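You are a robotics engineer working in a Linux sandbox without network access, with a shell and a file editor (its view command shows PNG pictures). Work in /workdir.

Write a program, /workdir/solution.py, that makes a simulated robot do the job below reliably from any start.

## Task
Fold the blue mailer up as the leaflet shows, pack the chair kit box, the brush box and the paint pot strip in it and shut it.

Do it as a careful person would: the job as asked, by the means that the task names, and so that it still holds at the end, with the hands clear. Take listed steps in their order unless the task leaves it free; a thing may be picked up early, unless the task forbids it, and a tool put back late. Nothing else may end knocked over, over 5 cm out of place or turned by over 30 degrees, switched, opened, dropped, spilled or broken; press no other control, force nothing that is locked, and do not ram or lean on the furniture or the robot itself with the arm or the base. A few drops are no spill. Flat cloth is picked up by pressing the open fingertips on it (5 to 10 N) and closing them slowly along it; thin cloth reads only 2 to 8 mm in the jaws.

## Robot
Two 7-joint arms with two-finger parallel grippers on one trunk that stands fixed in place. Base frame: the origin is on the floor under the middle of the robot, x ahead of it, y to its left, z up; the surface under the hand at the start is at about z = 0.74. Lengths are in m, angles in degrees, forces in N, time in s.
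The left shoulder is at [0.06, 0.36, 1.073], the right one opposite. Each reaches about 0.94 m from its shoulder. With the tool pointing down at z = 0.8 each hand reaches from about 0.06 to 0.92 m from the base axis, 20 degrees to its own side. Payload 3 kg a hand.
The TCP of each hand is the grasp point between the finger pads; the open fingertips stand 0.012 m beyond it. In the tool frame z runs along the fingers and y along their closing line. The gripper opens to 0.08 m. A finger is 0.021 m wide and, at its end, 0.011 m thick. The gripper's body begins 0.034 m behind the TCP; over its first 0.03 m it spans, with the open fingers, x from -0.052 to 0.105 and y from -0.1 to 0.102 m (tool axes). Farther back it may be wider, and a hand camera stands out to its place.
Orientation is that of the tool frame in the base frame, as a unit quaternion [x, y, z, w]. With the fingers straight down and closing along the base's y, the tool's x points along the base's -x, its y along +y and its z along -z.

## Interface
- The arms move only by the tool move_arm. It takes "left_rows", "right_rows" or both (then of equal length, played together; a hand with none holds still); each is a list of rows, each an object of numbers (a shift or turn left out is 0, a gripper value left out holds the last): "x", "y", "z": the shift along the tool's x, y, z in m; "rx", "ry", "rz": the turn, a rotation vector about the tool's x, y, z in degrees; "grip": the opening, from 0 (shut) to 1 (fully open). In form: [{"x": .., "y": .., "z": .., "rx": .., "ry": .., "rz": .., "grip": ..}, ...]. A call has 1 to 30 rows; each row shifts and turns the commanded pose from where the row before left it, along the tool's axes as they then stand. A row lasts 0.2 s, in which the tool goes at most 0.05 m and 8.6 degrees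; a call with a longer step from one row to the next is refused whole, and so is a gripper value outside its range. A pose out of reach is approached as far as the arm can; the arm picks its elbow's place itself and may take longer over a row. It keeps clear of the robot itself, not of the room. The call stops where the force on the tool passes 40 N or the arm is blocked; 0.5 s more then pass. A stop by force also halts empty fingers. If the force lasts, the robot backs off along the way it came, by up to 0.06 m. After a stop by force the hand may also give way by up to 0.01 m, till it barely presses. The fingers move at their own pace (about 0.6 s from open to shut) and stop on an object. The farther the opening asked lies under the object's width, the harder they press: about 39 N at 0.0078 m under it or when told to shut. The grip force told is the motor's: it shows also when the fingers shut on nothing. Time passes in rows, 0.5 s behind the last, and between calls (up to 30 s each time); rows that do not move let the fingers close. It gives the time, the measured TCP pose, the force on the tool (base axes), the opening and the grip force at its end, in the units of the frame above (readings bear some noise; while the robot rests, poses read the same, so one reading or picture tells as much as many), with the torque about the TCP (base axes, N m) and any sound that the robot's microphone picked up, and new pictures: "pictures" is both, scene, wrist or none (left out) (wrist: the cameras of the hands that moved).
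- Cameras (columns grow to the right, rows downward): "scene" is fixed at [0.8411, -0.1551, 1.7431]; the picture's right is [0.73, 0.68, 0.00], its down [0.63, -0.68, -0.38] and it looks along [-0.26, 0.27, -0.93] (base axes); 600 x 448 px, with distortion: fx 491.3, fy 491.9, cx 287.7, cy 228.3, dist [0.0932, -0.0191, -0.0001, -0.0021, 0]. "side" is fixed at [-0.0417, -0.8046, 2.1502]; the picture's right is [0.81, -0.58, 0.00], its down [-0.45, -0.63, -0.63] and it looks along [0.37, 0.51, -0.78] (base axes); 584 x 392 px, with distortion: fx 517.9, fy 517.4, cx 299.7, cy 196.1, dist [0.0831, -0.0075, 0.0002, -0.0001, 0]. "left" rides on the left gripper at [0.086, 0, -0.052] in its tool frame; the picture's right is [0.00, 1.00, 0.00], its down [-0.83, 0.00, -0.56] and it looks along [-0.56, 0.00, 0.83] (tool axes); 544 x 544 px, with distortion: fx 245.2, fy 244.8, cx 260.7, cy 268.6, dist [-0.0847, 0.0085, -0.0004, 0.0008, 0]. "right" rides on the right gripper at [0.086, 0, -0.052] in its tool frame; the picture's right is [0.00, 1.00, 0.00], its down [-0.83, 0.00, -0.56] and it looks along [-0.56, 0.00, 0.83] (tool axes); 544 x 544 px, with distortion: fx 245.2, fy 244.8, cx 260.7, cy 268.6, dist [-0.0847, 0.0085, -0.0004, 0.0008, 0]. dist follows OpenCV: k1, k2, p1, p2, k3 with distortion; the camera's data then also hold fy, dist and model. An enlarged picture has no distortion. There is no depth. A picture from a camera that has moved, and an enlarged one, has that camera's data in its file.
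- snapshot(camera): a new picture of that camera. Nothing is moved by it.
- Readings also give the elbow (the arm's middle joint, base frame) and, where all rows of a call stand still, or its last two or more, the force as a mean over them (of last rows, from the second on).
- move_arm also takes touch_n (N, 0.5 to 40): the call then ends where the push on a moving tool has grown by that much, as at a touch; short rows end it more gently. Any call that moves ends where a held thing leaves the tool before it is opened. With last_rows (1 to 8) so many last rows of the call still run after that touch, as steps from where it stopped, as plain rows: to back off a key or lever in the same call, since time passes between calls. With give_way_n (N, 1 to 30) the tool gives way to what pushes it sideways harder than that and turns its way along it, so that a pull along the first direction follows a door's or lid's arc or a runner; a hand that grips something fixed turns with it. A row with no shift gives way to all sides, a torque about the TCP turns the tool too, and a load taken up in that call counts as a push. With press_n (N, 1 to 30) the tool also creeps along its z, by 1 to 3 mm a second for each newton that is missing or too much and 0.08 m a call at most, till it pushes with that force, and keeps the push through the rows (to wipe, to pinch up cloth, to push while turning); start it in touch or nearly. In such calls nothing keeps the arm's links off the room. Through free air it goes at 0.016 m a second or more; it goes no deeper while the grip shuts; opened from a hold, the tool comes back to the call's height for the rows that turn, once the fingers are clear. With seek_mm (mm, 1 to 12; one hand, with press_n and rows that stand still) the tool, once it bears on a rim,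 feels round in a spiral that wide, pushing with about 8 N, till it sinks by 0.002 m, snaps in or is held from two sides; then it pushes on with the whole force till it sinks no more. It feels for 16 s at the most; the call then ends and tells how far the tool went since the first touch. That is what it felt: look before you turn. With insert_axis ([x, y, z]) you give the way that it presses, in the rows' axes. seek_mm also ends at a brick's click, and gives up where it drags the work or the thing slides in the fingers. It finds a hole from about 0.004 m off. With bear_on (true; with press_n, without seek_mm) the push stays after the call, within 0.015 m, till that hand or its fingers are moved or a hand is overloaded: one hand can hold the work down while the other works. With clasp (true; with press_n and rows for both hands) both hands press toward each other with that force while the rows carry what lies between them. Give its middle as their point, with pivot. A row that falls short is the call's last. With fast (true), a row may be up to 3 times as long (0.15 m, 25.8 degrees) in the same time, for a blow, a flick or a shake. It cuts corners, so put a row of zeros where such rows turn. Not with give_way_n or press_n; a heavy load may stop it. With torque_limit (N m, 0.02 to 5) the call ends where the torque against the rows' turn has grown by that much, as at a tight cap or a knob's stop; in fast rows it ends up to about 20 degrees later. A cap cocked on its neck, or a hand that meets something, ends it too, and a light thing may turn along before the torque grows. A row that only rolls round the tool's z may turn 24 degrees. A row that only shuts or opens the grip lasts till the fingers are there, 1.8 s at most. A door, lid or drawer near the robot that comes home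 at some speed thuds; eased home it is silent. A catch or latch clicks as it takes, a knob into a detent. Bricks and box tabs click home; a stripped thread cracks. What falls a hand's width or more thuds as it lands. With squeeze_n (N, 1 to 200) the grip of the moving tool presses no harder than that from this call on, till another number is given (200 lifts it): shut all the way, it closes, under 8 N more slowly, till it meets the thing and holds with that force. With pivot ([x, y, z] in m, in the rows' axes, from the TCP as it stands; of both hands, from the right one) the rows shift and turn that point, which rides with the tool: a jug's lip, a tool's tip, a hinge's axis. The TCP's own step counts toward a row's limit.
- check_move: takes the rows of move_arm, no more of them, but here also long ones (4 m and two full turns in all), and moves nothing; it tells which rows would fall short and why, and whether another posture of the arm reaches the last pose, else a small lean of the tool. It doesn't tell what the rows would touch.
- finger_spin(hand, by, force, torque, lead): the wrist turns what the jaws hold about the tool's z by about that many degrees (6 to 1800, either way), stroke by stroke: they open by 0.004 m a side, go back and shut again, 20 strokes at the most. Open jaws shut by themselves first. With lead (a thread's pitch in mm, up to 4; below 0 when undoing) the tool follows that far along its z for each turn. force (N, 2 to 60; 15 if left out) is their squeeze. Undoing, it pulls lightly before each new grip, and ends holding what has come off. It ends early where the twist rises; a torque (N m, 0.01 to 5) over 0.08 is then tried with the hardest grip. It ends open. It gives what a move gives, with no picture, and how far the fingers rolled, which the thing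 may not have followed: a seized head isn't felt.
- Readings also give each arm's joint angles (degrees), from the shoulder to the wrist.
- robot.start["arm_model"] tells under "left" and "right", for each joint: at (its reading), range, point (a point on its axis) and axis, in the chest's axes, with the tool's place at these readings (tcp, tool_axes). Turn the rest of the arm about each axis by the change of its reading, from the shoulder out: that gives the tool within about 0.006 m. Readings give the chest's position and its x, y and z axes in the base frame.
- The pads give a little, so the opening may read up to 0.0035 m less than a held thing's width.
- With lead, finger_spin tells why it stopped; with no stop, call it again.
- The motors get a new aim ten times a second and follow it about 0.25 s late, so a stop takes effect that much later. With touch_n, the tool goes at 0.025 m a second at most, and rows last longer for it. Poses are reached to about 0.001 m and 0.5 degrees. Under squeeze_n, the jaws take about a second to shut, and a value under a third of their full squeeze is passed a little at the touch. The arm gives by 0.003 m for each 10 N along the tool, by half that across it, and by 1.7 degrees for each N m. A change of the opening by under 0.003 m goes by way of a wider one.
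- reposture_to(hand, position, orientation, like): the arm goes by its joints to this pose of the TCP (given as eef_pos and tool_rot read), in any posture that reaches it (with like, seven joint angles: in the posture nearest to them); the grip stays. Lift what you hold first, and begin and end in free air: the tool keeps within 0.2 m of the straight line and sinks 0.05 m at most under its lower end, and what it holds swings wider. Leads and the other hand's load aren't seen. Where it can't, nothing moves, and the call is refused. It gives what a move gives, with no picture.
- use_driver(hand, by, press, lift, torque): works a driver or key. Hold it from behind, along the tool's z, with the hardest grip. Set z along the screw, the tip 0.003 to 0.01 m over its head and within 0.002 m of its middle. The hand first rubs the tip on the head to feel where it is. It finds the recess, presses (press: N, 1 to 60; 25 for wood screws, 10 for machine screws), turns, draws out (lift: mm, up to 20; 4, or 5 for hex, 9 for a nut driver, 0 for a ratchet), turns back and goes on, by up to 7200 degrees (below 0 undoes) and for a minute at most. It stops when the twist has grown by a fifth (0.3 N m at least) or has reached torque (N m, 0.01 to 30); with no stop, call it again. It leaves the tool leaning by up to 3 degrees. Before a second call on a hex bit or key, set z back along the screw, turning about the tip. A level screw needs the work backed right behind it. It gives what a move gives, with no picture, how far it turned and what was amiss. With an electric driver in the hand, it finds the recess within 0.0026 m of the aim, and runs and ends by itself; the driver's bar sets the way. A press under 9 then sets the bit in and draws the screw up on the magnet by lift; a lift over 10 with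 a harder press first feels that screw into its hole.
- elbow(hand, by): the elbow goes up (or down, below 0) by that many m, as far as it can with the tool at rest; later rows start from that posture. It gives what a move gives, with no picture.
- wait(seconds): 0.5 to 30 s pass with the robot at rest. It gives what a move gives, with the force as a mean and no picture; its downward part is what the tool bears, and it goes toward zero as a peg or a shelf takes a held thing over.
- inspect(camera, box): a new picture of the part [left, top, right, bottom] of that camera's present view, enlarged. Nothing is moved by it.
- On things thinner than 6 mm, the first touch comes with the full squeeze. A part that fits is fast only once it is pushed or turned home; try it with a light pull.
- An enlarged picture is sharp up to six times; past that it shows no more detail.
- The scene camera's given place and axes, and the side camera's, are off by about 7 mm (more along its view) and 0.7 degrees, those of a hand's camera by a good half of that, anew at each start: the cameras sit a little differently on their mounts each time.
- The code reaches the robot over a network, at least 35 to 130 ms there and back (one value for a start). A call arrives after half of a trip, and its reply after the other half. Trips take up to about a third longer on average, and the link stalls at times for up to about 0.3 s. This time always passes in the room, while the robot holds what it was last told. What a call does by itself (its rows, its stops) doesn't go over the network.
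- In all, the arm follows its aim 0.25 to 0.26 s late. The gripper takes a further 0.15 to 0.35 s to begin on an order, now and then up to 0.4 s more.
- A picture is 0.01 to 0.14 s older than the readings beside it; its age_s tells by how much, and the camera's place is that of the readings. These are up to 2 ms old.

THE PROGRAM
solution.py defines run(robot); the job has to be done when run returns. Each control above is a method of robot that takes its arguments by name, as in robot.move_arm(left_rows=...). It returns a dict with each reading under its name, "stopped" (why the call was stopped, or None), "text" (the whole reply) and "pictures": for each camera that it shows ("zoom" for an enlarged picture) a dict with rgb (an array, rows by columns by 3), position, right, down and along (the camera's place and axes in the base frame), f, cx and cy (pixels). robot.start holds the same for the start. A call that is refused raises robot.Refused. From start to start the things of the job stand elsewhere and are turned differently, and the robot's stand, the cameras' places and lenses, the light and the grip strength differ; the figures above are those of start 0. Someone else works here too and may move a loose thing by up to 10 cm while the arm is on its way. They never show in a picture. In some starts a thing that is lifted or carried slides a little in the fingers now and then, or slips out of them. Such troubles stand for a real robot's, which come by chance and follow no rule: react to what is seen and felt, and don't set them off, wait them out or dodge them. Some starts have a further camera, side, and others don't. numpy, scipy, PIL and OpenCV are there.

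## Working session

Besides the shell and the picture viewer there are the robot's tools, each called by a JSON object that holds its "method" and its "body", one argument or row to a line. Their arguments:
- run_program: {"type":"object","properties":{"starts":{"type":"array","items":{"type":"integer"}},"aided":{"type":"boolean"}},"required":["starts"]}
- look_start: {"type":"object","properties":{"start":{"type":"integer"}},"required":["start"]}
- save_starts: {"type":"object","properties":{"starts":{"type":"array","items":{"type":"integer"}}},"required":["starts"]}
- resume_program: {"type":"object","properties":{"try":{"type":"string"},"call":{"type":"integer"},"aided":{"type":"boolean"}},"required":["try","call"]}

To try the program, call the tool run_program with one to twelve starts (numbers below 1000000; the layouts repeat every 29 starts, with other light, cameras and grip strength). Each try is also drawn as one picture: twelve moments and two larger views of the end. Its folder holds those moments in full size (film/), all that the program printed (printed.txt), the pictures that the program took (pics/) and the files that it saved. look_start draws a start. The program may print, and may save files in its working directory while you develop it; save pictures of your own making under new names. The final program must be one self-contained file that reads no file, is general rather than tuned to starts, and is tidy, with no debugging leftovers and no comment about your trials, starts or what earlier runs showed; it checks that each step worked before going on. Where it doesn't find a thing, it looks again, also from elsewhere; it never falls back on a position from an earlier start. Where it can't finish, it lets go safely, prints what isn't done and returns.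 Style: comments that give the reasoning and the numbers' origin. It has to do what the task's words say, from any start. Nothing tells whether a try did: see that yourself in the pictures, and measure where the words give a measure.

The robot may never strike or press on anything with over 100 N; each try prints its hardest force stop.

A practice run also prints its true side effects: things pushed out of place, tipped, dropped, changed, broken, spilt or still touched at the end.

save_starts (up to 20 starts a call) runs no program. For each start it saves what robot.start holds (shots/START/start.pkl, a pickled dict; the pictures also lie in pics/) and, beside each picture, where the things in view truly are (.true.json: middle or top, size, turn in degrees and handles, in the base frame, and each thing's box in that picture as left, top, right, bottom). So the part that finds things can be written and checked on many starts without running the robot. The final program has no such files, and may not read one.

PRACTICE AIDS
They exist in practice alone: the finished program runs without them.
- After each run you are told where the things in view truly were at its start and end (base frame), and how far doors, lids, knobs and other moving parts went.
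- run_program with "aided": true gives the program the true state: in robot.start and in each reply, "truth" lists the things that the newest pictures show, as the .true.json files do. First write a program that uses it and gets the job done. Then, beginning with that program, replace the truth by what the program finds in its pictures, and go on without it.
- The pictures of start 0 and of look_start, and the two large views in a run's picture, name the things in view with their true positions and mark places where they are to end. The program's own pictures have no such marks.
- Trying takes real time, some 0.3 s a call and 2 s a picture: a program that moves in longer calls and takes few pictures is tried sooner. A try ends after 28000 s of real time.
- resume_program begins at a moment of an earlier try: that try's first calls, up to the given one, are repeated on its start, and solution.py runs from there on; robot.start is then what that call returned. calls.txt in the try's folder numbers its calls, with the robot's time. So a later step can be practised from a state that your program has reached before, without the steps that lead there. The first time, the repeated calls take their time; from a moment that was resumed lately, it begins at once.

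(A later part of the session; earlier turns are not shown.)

View /workdir/tmp/sc0.png

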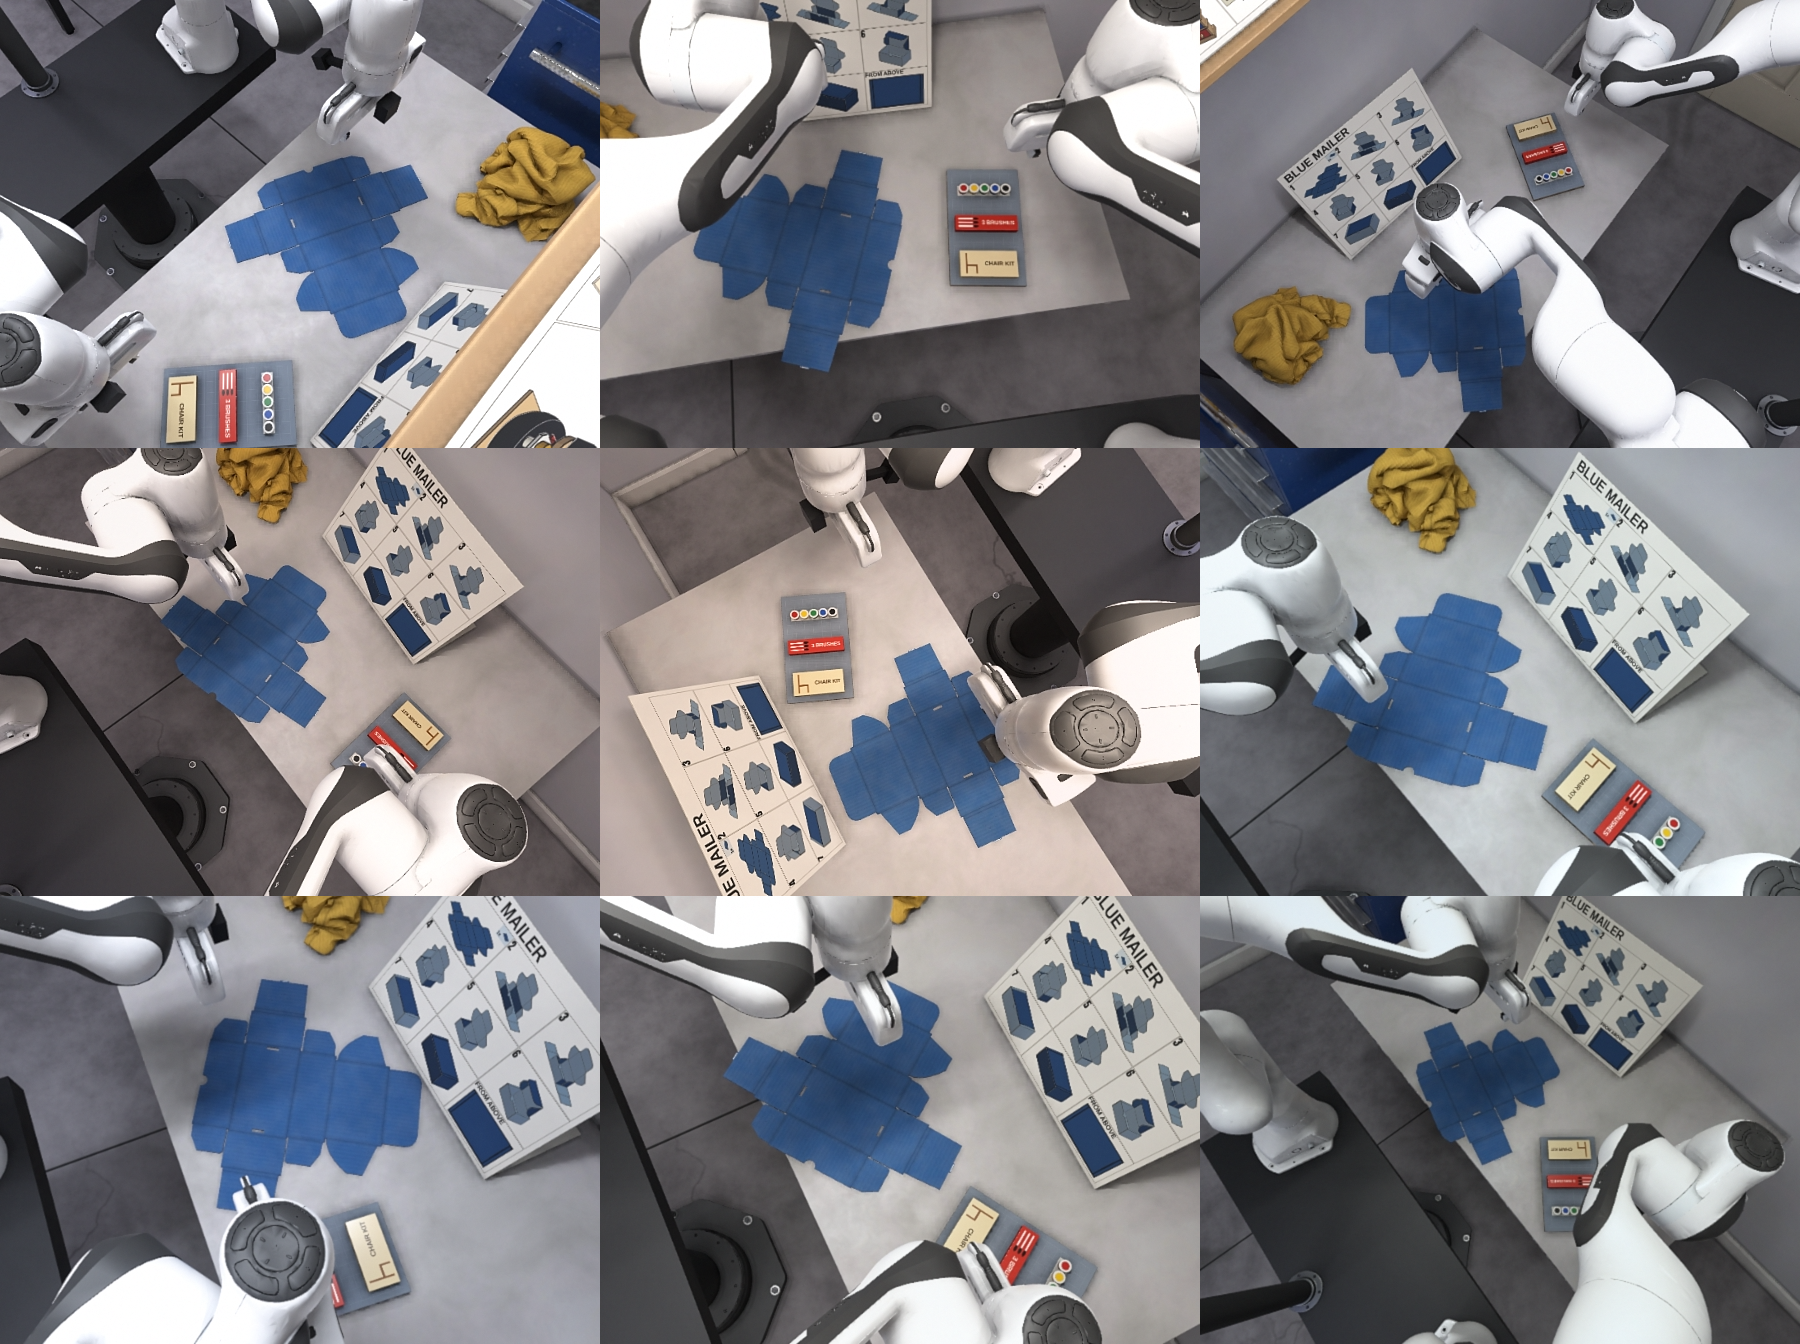

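View /workdir/tmp/sc1.png

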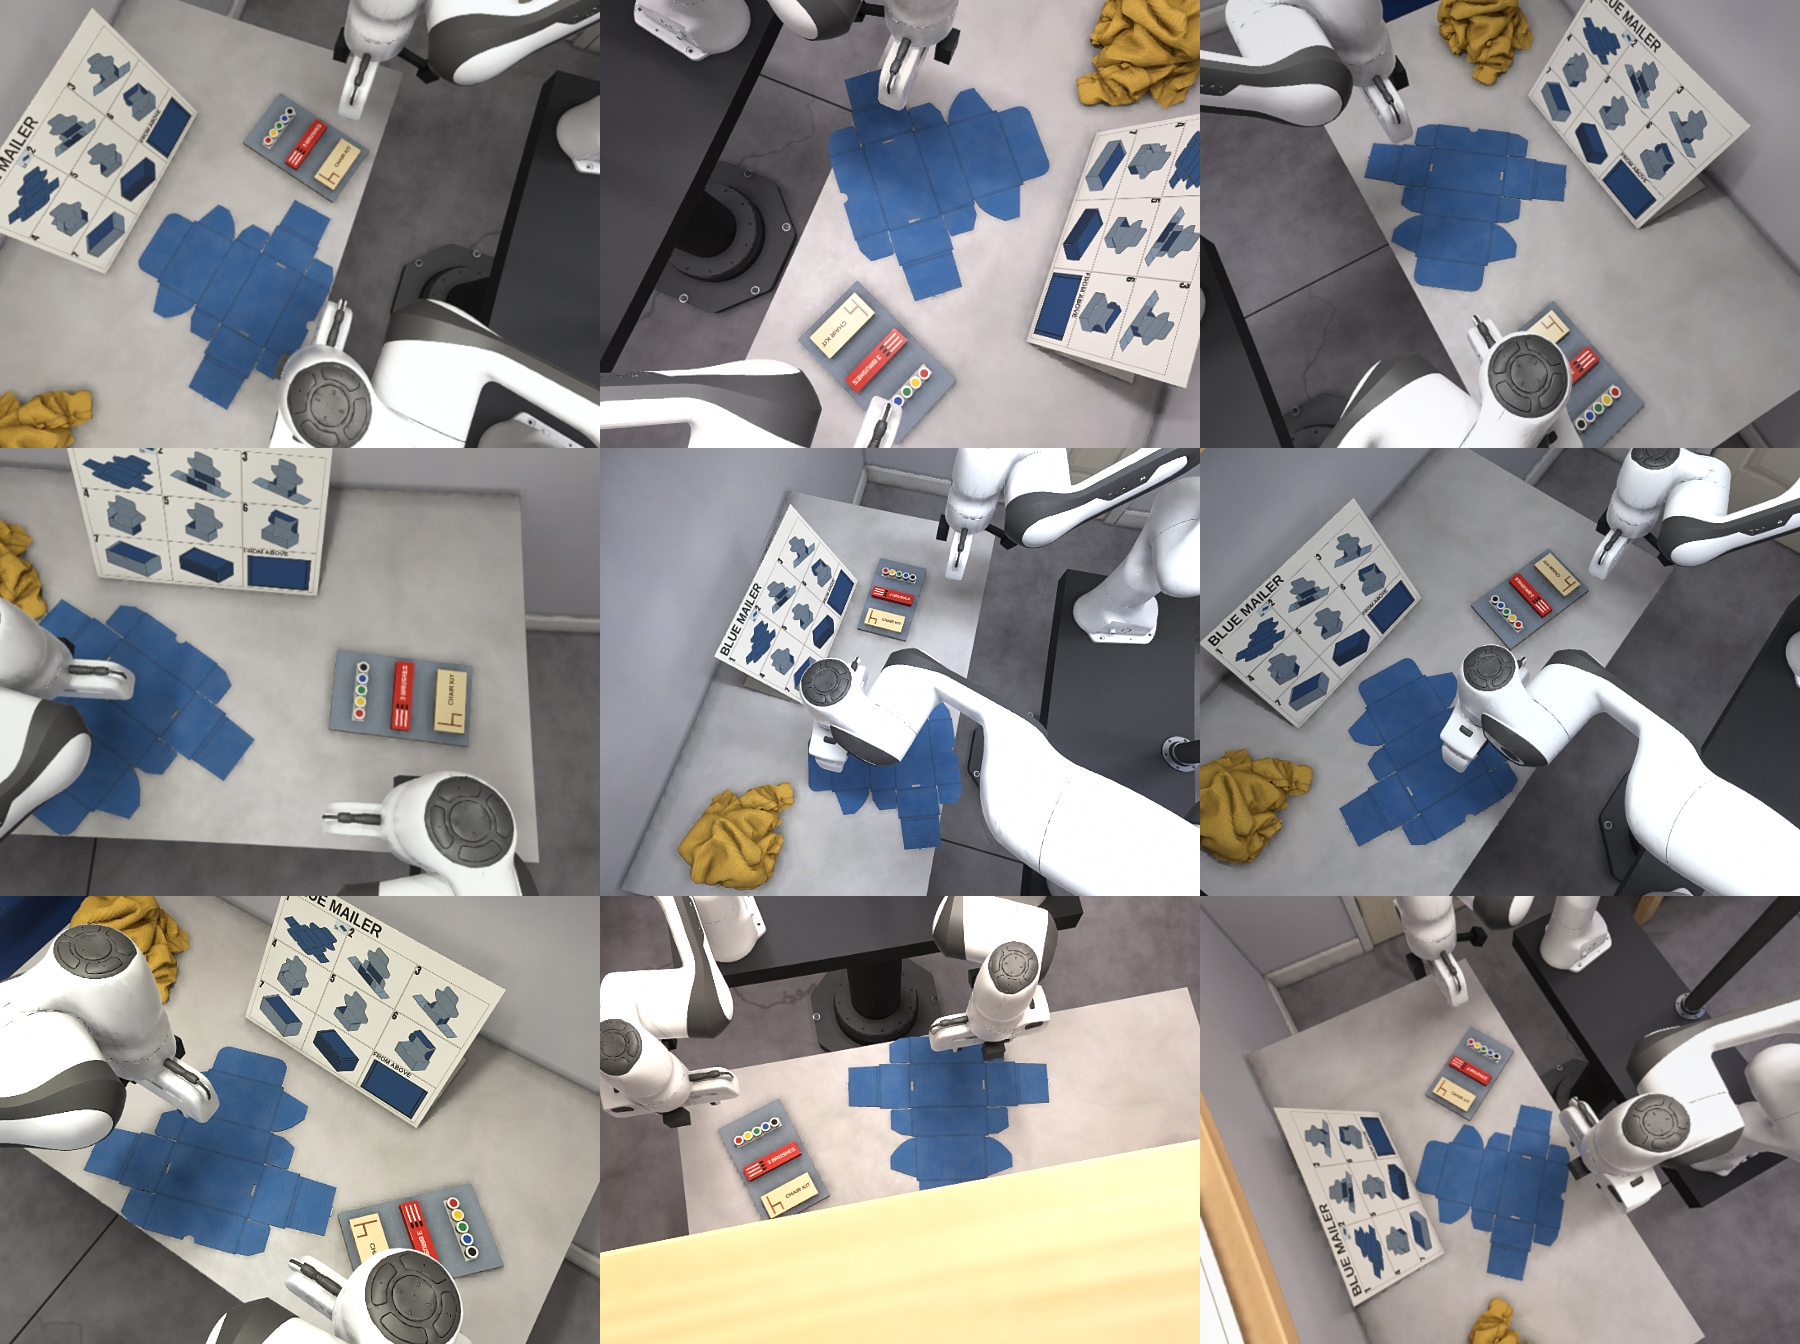

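View /workdir/tmp/sc2.png

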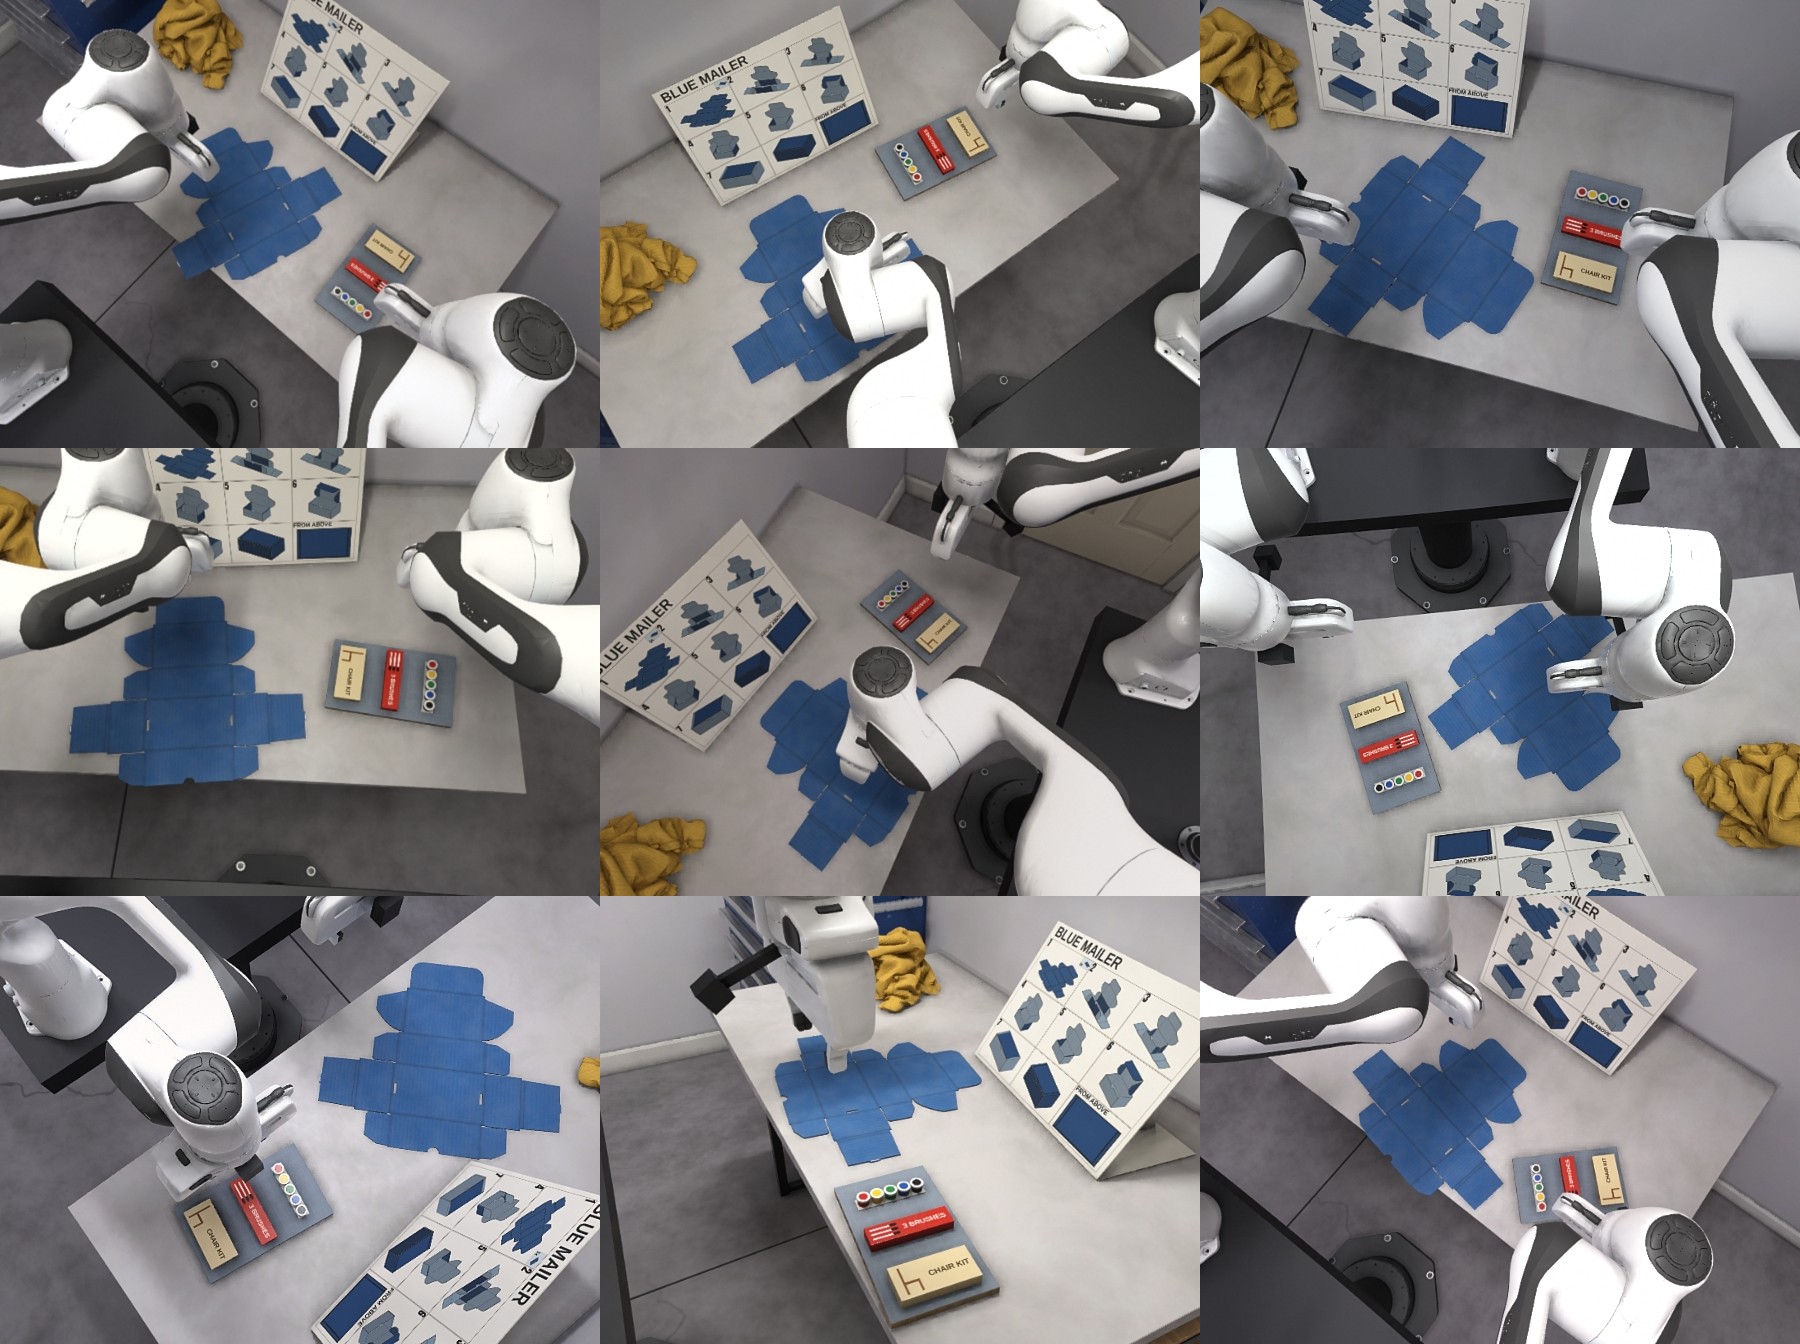

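```bash
cd /workdir; python3 -c "import mujoco; print(mujoco.__version__)"; python3 -c "
import json,glob
th={}
import numpy as np
for s in range(29):
    cur={}
    for c in ['scene','right','left','side']:
        for t in json.load(open(f'shots/{s}/pics/000_{c}.true.json'))['things']: cur[t['name']]=t
    m=cur['blue mailer']; a=np.radians(m['yaw']); R=np.array([[np.cos(a),-np.sin(a),0],[np.sin(a),np.cos(a),0],[0,0,1]]); c=np.array(m['centre'])
    for n,t in cur.items():
        if n.startswith('blue mailer ') :
            e=th.setdefault(n,{'c':[], 'p':[], 'a':[], 'h':[], 'so':t.get('shut_open')})
            e['c'].append(R.T@(np.array(t.get('centre',t.get('top')))-c))
            if 'pivot' in t:
                e['p'].append(R.T@(np.array(t['pivot'])-c)); e['a'].append(R.T@np.array(t['axis']))
            if 'handles' in t: e['h'].append(R.T@(np.array(t['handles'][0])-c))
np.set_printoptions(precision=1,suppress=True)
for n,e in sorted(th.items()):
    print(n,len(e['c']),e['so'],*[(k,np.mean(e[k],0)*(1000 if k!='a' else 1)) for k in 'cpah' if e[k]])
"
```

```text
3.10.0
blue mailer back wall 28 [90.0, 0.0] ('c', array([-0.1, 85.3,  0. ])) ('p', array([-0.1, 51.5,  0. ])) ('a', array([ 1., -0.,  0.]))
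blue mailer front wall 20 [90.0, 0.0] ('c', array([  0.1, -84.6,   0. ])) ('p', array([ -0.1, -51.3,   0. ])) ('a', array([-1.,  0.,  0.]))
blue mailer inside 29 None ('c', array([-0.1,  4.1,  2. ]))
blue mailer left back ear 24 [90.0, 0.0] ('c', array([-107.5,   83.6,    0. ])) ('p', array([-84.9,  85.7,   0. ])) ('a', array([0., 1., 0.])) ('h', array([-124.4,   79.9,    0. ]))
blue mailer left front ear 19 [90.0, 0.0] ('c', array([-107.6,  -83.4,    0. ])) ('p', array([-84.8, -85.7,   0. ])) ('a', array([0., 1., 0.])) ('h', array([-124.5,  -79.8,    0. ]))
blue mailer left inner wall 14 [90.0, 0.0] ('c', array([-194.7,   -0.2,    0. ])) ('p', array([-162.2,   -0.2,    0. ])) ('a', array([-0.,  1.,  0.])) ('h', array([-220.2,   -0.3,    0. ]))
blue mailer left lid wing 16 [90.0, 0.0] ('c', array([-101.6,  168.1,    0. ])) ('p', array([-77.1, 166.8,   0. ])) ('a', array([-0.,  1.,  0.])) ('h', array([-126.9,  177.4,    0. ]))
blue mailer left outer wall 25 [90.0, 0.0] ('c', array([-122. ,    0.3,    0. ])) ('p', array([-88.3,   0.2,   0. ])) ('a', array([0., 1., 0.]))
blue mailer left wall top 20 [90.0, 0.0] ('c', array([-158.9,    0.1,    0. ])) ('p', array([-155.3,    0.1,    0. ])) ('a', array([0., 1., 0.]))
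blue mailer lid 20 [90.0, 0.0] ('c', array([  0.2, 168.4,   0. ])) ('p', array([  0.1, 118.6,   0. ])) ('a', array([ 1., -0.,  0.]))
blue mailer right back ear 23 [90.0, 0.0] ('c', array([107.6,  83.7,   0. ])) ('p', array([84.8, 85.9,  0. ])) ('a', array([-0., -1.,  0.])) ('h', array([124.4,  79.9,   0. ]))
blue mailer right front ear 15 [90.0, 0.0] ('c', array([107.5, -83.4,   0. ])) ('p', array([ 84.7, -85.8,   0. ])) ('a', array([-0., -1.,  0.])) ('h', array([124.4, -79.6,   0. ]))
blue mailer right inner wall 11 [90.0, 0.0] ('c', array([194.7,  -0.6,   0. ])) ('p', array([162.1,  -0.5,   0. ])) ('a', array([-0., -1.,  0.])) ('h', array([220.2,  -0.6,   0. ]))
blue mailer right lid wing 14 [90.0, 0.0] ('c', array([101.8, 168.1,   0. ])) ('p', array([ 77.3, 166.7,   0. ])) ('a', array([-0., -1.,  0.])) ('h', array([127.2, 177.4,   0. ]))
blue mailer right outer wall 22 [90.0, 0.0] ('c', array([122. ,   0.2,   0. ])) ('p', array([88.3,  0.1,  0. ])) ('a', array([ 0., -1.,  0.]))
blue mailer right wall top 12 [90.0, 0.0] ('c', array([158.8,  -0.2,   0. ])) ('p', array([155.3,  -0.1,   0. ])) ('a', array([-0., -1.,  0.]))
blue mailer tuck flap 12 [90.0, 0.0] ('c', array([  0.3, 248.1,   0. ])) ('p', array([  0.3, 218.1,   0. ])) ('a', array([ 1., -0.,  0.])) ('h', array([  0.3, 270.3,   0. ]))
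```

```bash
cd /workdir; cat > solution.py <<'EOF'
import numpy as np
from PIL import Image
def run(robot):
    s=robot.start
    print(s['text'])
    boxes={'a':[370,20,600,240],'b':[380,30,490,130],'c':[440,50,550,150],'d':[490,80,600,180],'e':[370,80,480,180],'f':[410,110,520,210],'g':[460,130,570,230]}
    for k,b in boxes.items():
        r=robot.inspect(camera='scene',box=b)
        print(r['text'], {kk:(vv if kk!='rgb' else vv.shape) for kk,vv in r['pictures']['zoom'].items()})
EOF
```

```text
(no output)
```

{"method": "run_program", "body": {
  "starts": [25]
}}

```text
start 25: the program ran to its end; ended at 1 s after 7 calls; force stops 0; side effects: none; picture: runs/003_start25/film.png
truly, at the start (base frame, m): blue mailer middle [0.596, 0.073, 0.741], turned -99.0 degrees; chair kit box middle [0.525, -0.408, 0.76], turned -6.0 degrees; blue mailer inside top [0.6, 0.073, 0.743], turned -99.0 degrees; brush box middle [0.534, -0.324, 0.76], turned -6.0 degrees; paint pot strip middle [0.542, -0.249, 0.76], turned -6.0 degrees; blue mailer left back ear middle [0.694, 0.167, 0.741], turned to 0.0 degrees (shut 90.0, open 0.0); blue mailer left outer wall middle [0.614, 0.194, 0.741], turned to -0.0 degrees (shut 90.0, open 0.0); blue mailer back wall middle [0.68, 0.061, 0.741], turned to -0.0 degrees (shut 90.0, open 0.0); blue mailer left wall top middle [0.619, 0.231, 0.741], turned to -0.0 degrees (shut 90.0, open 0.0); blue mailer left front ear middle [0.529, 0.192, 0.741], turned to -0.0 degrees (shut 90.0, open 0.0); blue mailer left inner wall middle [0.625, 0.266, 0.741], turned to -0.0 degrees (shut 90.0, open 0.0); blue mailer left lid wing middle [0.777, 0.149, 0.741], turned to 0.0 degrees (shut 90.0, open 0.0); blue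 mailer front wall middle [0.512, 0.086, 0.741], turned to 0.0 degrees (shut 90.0, open 0.0); blue mailer lid middle [0.762, 0.048, 0.741], turned to -0.0 degrees (shut 90.0, open 0.0); blue mailer right back ear middle [0.662, -0.045, 0.741], turned to 0.0 degrees (shut 90.0, open 0.0); blue mailer right outer wall middle [0.578, -0.047, 0.741], turned to -0.0 degrees (shut 90.0, open 0.0)
truly, at the end (base frame, m): blue mailer middle [0.596, 0.073, 0.741], turned -99.0 degrees; chair kit box middle [0.525, -0.408, 0.76], turned -6.0 degrees; blue mailer inside top [0.6, 0.073, 0.743], turned -99.0 degrees; brush box middle [0.534, -0.324, 0.76], turned -6.0 degrees; paint pot strip middle [0.542, -0.249, 0.76], turned -6.0 degrees; blue mailer left back ear middle [0.694, 0.167, 0.741], turned to 0.0 degrees (shut 90.0, open 0.0); blue mailer left outer wall middle [0.614, 0.194, 0.741], turned to -0.0 degrees (shut 90.0, open 0.0); blue mailer back wall middle [0.68, 0.061, 0.741], turned to -0.0 degrees (shut 90.0, open 0.0); blue mailer left wall top middle [0.619, 0.231, 0.741], turned to -0.0 degrees (shut 90.0, open 0.0); blue mailer left front ear middle [0.529, 0.192, 0.741], turned to -0.0 degrees (shut 90.0, open 0.0); blue mailer left inner wall middle [0.625, 0.266, 0.741], turned to -0.0 degrees (shut 90.0, open 0.0); blue mailer left lid wing middle [0.777, 0.149, 0.741], turned to 0.0 degrees (shut 90.0, open 0.0); blue mailer front wall middle [0.512, 0.086, 0.741], turned to 0.0 degrees (shut 90.0, open 0.0); blue mailer lid middle [0.762, 0.048, 0.741], turned to -0.0 degrees (shut 90.0, open 0.0); blue mailer right back ear middle [0.662, -0.045, 0.741], turned to 0.0 degrees (shut 90.0, open 0.0); blue mailer right outer wall middle [0.578,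 -0.047, 0.741], turned to -0.0 degrees (shut 90.0, open 0.0)
truly, parts that move: blue mailer left back ear turns from 90 (shut) to 0 (open) degrees: 0 at the start, 0 to 0 on the way, 0 at the end; blue mailer left outer wall turns from 90 (shut) to 0 (open) degrees: -0 at the start, -0 to -0 on the way, -0 at the end; blue mailer back wall turns from 90 (shut) to 0 (open) degrees: -0 at the start, -0 to -0 on the way, -0 at the end; blue mailer left wall top turns from 90 (shut) to 0 (open) degrees: -0 at the start, -0 to -0 on the way, -0 at the end; blue mailer left front ear turns from 90 (shut) to 0 (open) degrees: -0 at the start, -0 to -0 on the way, -0 at the end; blue mailer left inner wall turns from 90 (shut) to 0 (open) degrees: -0 at the start, -0 to -0 on the way, -0 at the end; blue mailer left lid wing turns from 90 (shut) to 0 (open) degrees: 0 at the start, 0 to 0 on the way, 0 at the end; blue mailer front wall turns from 90 (shut) to 0 (open) degrees: 0 at the start, 0 to 0 on the way, 0 at the end
_tool_rot: [0.0, 1.0, 0.0, 0.0]
right_contact_force: [0.3, 0.0, -0.3]
right_torque: [0.02, 0.01, 0.03]
right_finger_gap: 0.0799
right_grasp_force: 0.1
right_joint angles: [3.8, -31.1, 4.6, 148.1, 2.7, 63.0, 6.5]
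right_elbow: [-0.0348, -0.3582, 1.3876]
chest position: [-0.0, -0.0002, 1.073]
chest axes: [[1.0, 0.0, 0.0], [0.0, 1.0, 0.0], [0.0, 0.0, 1.0]]
2.06 times; it has an f, cx and cy of its own {'position': array([ 0.2734, -0.7836,  1.3454]), 'right': array([ 0.8959, -0.4442,  0.    ]), 'down': array([-0.2727, -0.55  , -0.7894]), 'along': array([ 0.3506,  0.7072, -0.6139]), 'f': 1138.2, 'cx': -31.7, 'cy': 422.7, 'age_s': 0.096, 'rgb': (447, 600, 3)}
4.53 times; it has an f, cx and cy of its own {'position': array([ 0.2734, -0.7836,  1.3454]), 'right': array([ 0.8959, -0.4442,  0.    ]), 'down': array([-0.2727, -0.55  , -0.7894]), 'along': array([ 0.3506,  0.7072, -0.6139]), 'f': 2504.1, 'cx': -360.2, 'cy': 886.1, 'age_s': 0.12, 'rgb': (447, 600, 3)}
4.52 times; it has an f, cx and cy of its own {'position': array([ 0.2734, -0.7836,  1.3454]), 'right': array([ 0.8959, -0.4442,  0.    ]), 'down': array([-0.2727, -0.55  , -0.7894]), 'along': array([ 0.3506,  0.7072, -0.6139]), 'f': 2497.9, 'cx': -622.7, 'cy': 793.6, 'age_s': 0.11, 'rgb': (447, 600, 3)}
4.53 times; it has an f, cx and cy of its own {'position': array([ 0.2734, -0.7836,  1.3454]), 'right': array([ 0.8959, -0.4442,  0.    ]), 'down': array([-0.2727, -0.55  , -0.7894]), 'along': array([ 0.3506,  0.7072, -0.6139]), 'f': 2500.0, 'cx': -787.4, 'cy': 659.6, 'age_s': 0.09, 'rgb': (447, 600, 3)}
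4.50 times; it has an f, cx and cy of its own {'position': array([ 0.2734, -0.7836,  1.3454]), 'right': array([ 0.8959, -0.4442,  0.    ]), 'down': array([-0.2727, -0.55  , -0.7894]), 'along': array([ 0.3506,  0.7072, -0.6139]), 'f': 2487.7, 'cx': -313.2, 'cy': 661.8, 'age_s': 0.114, 'rgb': (447, 600, 3)}
4.50 times; it has an f, cx and cy of its own {'position': array([ 0.2734, -0.7836,  1.3454]), 'right': array([ 0.8959, -0.4442,  0.    ]), 'down': array([-0.2727, -0.55  , -0.7894]), 'along': array([ 0.3506,  0.7072, -0.6139]), 'f': 2487.7, 'cx': -490.0, 'cy': 527.9, 'age_s': 0.094, 'rgb': (447, 600, 3)}
4.52 times; it has an f, cx and cy of its own {'position': array([ 0.2734, -0.7836,  1.3454]), 'right': array([ 0.8959, -0.4442,  0.    ]), 'down': array([-0.2727, -0.55  , -0.7894]), 'along': array([ 0.3506,  0.7072, -0.6139]), 'f': 2495.9, 'cx': -711.6, 'cy': 439.0, 'age_s': 0.108, 'rgb': (447, 600, 3)}
```

```bash
cd /workdir; ls -R runs/003_start25 | head -50; cat runs/003_start25/calls.txt; python3 -c "
from PIL import Image
import glob
f=sorted(glob.glob('runs/003_start25/pics/*zoom.png'))
W=Image.new('RGB',(1800,1341))
for i,p in enumerate(f): W.paste(Image.open(p),((i%3)*600,(i//3)*447))
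W.save('tmp/a.png')"
```

```text
runs/003_start25:
calls.txt
film
film.png
pics
printed.txt
solution.py

runs/003_start25/film:
00_0s.png
01_0s.png
02_0s.png
03_0s.png
04_0s.png
05_0s.png
06_1s.png
07_1s.png
08_1s.png
09_1s.png
10_1s.png
11_1s.png

runs/003_start25/pics:
000_left.json
000_left.png
000_right.json
000_right.png
000_scene.json
000_scene.png
000_side.json
000_side.png
001_zoom.json
001_zoom.png
002_zoom.json
002_zoom.png
003_zoom.json
003_zoom.png
004_zoom.json
004_zoom.png
005_zoom.json
005_zoom.png
006_zoom.json
006_zoom.png
007_zoom.json
007_zoom.png
1 0.1 s inspect
2 0.2 s inspect
3 0.3 s inspect
4 0.4 s inspect
5 0.5 s inspect
6 0.6 s inspect
7 0.6 s inspect
```

View /workdir/tmp/a.png

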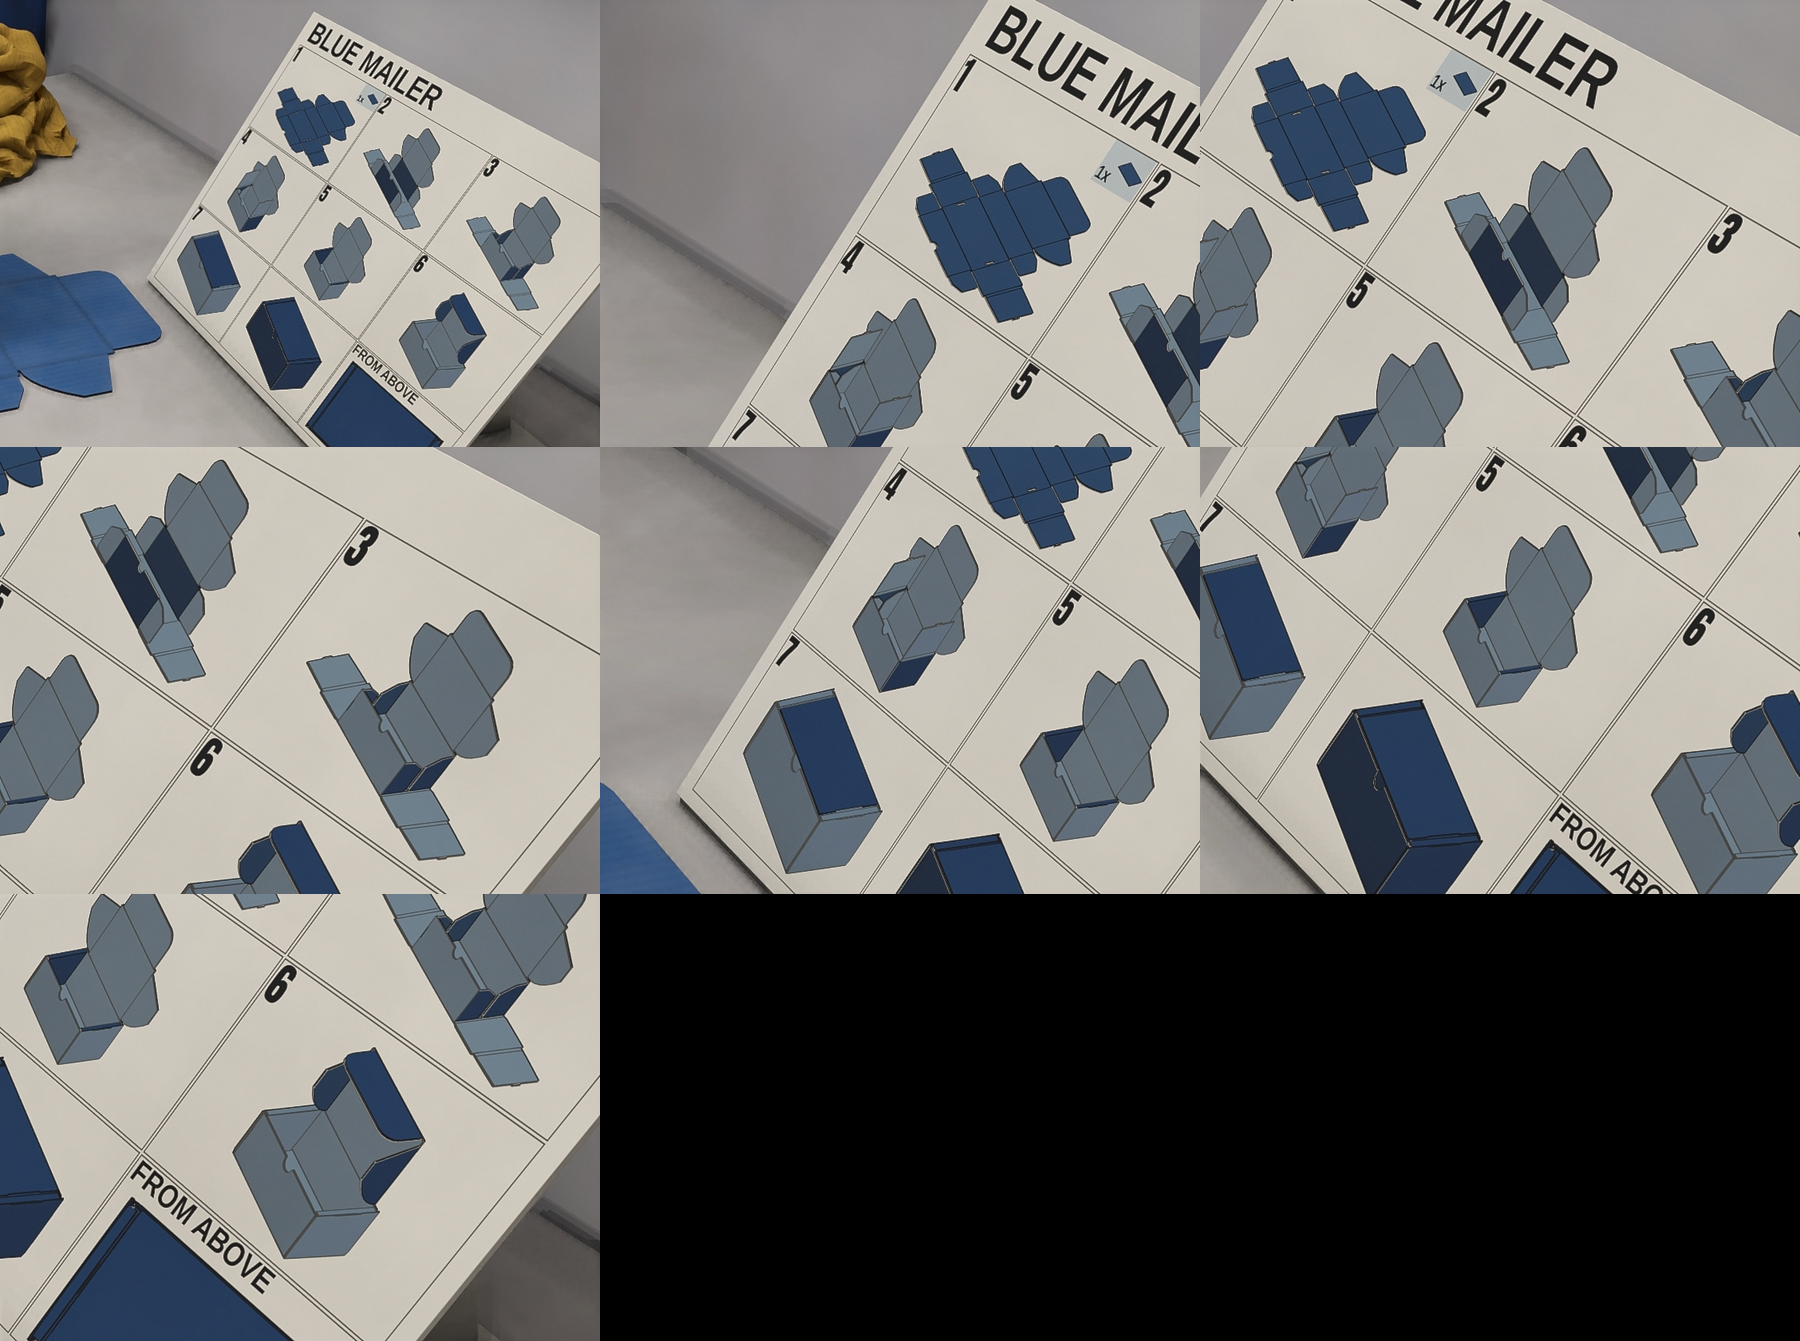

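```bash
cd /workdir; mkdir -p dev; cat > dev/lib.py <<'EOF'
import numpy as np, cv2, json, pickle
from scipy.spatial.transform import Rotation as Rot
np.set_printoptions(precision=4, suppress=True, linewidth=160)
X,Y,Z=np.eye(3)
def rot(axis,deg):
    a=np.asarray(axis,float); return Rot.from_rotvec(a/np.linalg.norm(a)*np.radians(deg)).as_matrix()
def unit(v):
    v=np.asarray(v,float); return v/np.linalg.norm(v)
def frame(z,y):
    z=unit(z); y=np.asarray(y,float); y=unit(y-z*(y@z)); return np.column_stack([np.cross(y,z),y,z])
DOWN=frame(-Z,Y)
class Bot:
    def __init__(s,robot):
        s.r=robot; s.last=robot.start; s.n=0
        s.cmd={}; s.grip={}
        for h in('left','right'):
            s.sync(h); s.grip[h]=float(np.clip(s.last[h+'_finger_gap']/0.08,0,1))
    def pose(s,h): return np.array(s.last[h+'_eef_pos']),Rot.from_quat(s.last[h+'_tool_rot']).as_matrix()
    def sync(s,h): s.cmd[h]=s.pose(h)
    def F(s,h): return np.array(s.last[h+'_contact_force'])
    def line(s,a,b,step=0.04,turn=7.0,n=None):
        (p0,R0),(p1,R1)=a,b
        w=Rot.from_matrix(R0.T@R1).as_rotvec()
        if n is None: n=max(1,int(np.ceil(max(np.linalg.norm(p1-p0)/step,np.degrees(np.linalg.norm(w))/turn))))
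        return [(p0+(p1-p0)*k/n,R0@Rot.from_rotvec(w*k/n).as_matrix()) for k in range(1,n+1)]
    def rows(s,h,poses):
        p,R=s.cmd[h]; out=[]
        for q in poses:
            d=R.T@(q[0]-p); w=np.degrees(Rot.from_matrix(R.T@q[1]).as_rotvec())
            row=dict(x=float(d[0]),y=float(d[1]),z=float(d[2]),rx=float(w[0]),ry=float(w[1]),rz=float(w[2]))
            if len(q)>2 and q[2] is not None: row['grip']=float(q[2])
            out.append(row); p,R=q[0],q[1]
        return out
    def play(s,paths,**kw):
        n=max(len(v) for v in paths.values())
        paths={h:list(v)+[v[-1][:2]]*(n-len(v)) for h,v in paths.items()}
        pics=kw.pop('pictures',None)
        for i in range(0,n,30):
            a={h+'_rows':s.rows(h,v[i:i+30]) for h,v in paths.items()}
            if pics and i+30>=n: a['pictures']=pics
            s.last=s.r.move_arm(**a,**kw); s.n+=1
            if s.last['stopped']:
                print('  stopped:',s.last['stopped'])
                for h in paths: s.sync(h)
                return s.last
            for h,v in paths.items(): s.cmd[h]=v[i:i+30][-1][:2]
        return s.last
    def path(s,h,pts,step=0.04,turn=7.0):
        a=s.cmd[h]; out=[]
        for b in pts:
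            b2=(np.array(b[0],float),b[1]); seg=s.line(a,b2,step,turn)
            if len(b)>2: seg[0]=seg[0]+(b[2],)
            out+=seg; a=b2
        return out
    def go(s,h,*pts,step=0.04,turn=7.0,**kw): return s.play({h:s.path(h,pts,step,turn)},**kw)
    def setgrip(s,h,g,**kw): return s.play({h:[s.cmd[h]+(g,)]},**kw)
    def call(s,name,**kw):
        r=getattr(s.r,name)(**kw); s.n+=1
        if 'left_eef_pos' in r: s.last=r
        return r
    def show(s,h,tag='',M=None):
        p,R=s.pose(h); e=(p-s.cmd[h][0]); F=s.F(h)
        if M is not None: p=M.loc(p); e=M.R.T@e; F=M.R.T@F
        print(f"#{s.n} {tag} {h[0]} p={np.round(p*1000,1)} err={np.round(e*1000,1)} F={np.round(F,1)} gap={s.last[h+'_finger_gap']*1000:.1f}")
class Fr:
    def __init__(s,c,yaw): s.c=np.array(c,float); s.yaw=yaw; s.R=rot(Z,yaw)
    def P(s,x,y,z): return s.c+s.R@np.array([x,y,z])/1000.
    def loc(s,p): return s.R.T@(np.array(p)-s.c)
    def T(s,z,y): return s.R@frame(z,y)
def things(r):
    t=r.get('truth',[])
    if isinstance(t,dict): t=t.get('things',t)
    return {x['name']:x for x in t}
def angles(r):
    t=things(r)
    o=' '.join(''.join(w[0] for w in n.split()[2:]).upper()+f"={x['now']:.0f}" for n,x in sorted(t.items()) if 'now' in x)
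    if 'blue mailer' in t: m=t['blue mailer']; o+=f" | {m['centre']} yaw {m['yaw']} tilt {m['tilt']}"
    return o
def mailer(r):
    m=things(r)['blue mailer']; return Fr([m['centre'][0],m['centre'][1],0.74],m['yaw'])
def project(pic,P):
    P=np.asarray(P,float)-pic['position']; z=P@pic['along']; x=P@pic['right']/z; y=P@pic['down']/z
    if 'dist' in pic:
        k1,k2,p1,p2,k3=pic['dist']; r2=x*x+y*y; k=1+r2*(k1+r2*(k2+r2*k3))
        x,y=x*k+2*p1*x*y+p2*(r2+2*x*x),y*k+p1*(r2+2*y*y)+2*p2*x*y
    return np.stack([pic['cx']+pic['f']*x,pic['cy']+pic.get('fy',pic['f'])*y],-1)
CAM=np.array([0.086,0,-0.052]); CAM_ALONG=unit([-0.563,0,0.8264])
def cam_pose(eye,target,right):
    """tool pose that puts the hand camera at eye, looking at target"""
    a=unit(np.array(target)-eye); R=frame(a,right)@frame(CAM_ALONG,Y).T
    return np.array(eye)-R@CAM,R
EOF
cat > dev/mk.sh <<'EOF'
#!/bin/bash
cat /workdir/dev/lib.py "$@" > /workdir/solution.py
EOF
chmod +x dev/mk.sh
cat > dev/e1.py <<'EOF'
def run(robot):
    b=Bot(robot); M=mailer(robot.start); print(type(robot.start['truth']), angles(robot.start))
    pics=[]
    for (x,y) in [(0,0),(0,170)]:
        p,R=cam_pose(M.P(x,y,300),M.P(x,y,0),Y)
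        b.go('left',(p,R)); b.show('left')
        pic=b.call('snapshot',camera='left')['pictures']['left']; pics.append(pic)
        for (u,v) in ([(-170,0),(-90,-80),(-90,60),(0,-80),(90,-80),(90,60),(170,0)] if y==0 else [(-90,170),(90,170),(-50,240),(50,240)]):
            c=project(pic,M.P(u,v,3)); 
            pics.append(b.call('inspect',camera='left',box=[int(c[0]-60),int(c[1]-60),int(c[0]+60),int(c[1]+60)])['pictures']['zoom'])
    pickle.dump(pics,open('geo.pkl','wb'))
    # look at the other hand
    b.go('left',((0.55,0.3,1.0),DOWN))
    b.go('right',((0.55,-0.1,1.0),DOWN))
    hp=[]
    for g,Rr in [(1,DOWN),(1,rot(Z,90)@DOWN),(0,rot(Z,90)@DOWN)]:
        b.go('right',((0.55,-0.1,1.0),Rr,g)); b.setgrip('right',g)
        p,R=cam_pose(np.array([0.55,0.25,1.03]),np.array([0.55,-0.1,1.03]),X)
        b.go('left',(p,R)); b.show('left')
        pic=b.call('snapshot',camera='left')['pictures']['left']; c=project(pic,[0.55,-0.1,1.03])
        hp.append((b.call('inspect',camera='left',box=[int(c[0]-45),int(c[1]-45),int(c[0]+45),int(c[1]+45)])['pictures']['zoom'],b.pose('right')))
        hp.append((b.call('inspect',camera='left',box=[int(c[0]-110),int(c[1]-160),int(c[0]+110),int(c[1]+60)])['pictures']['zoom'],b.pose('right')))
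    pickle.dump(hp,open('hand.pkl','wb'))
EOF
dev/mk.sh dev/e1.py
```

```text
(no output)
```

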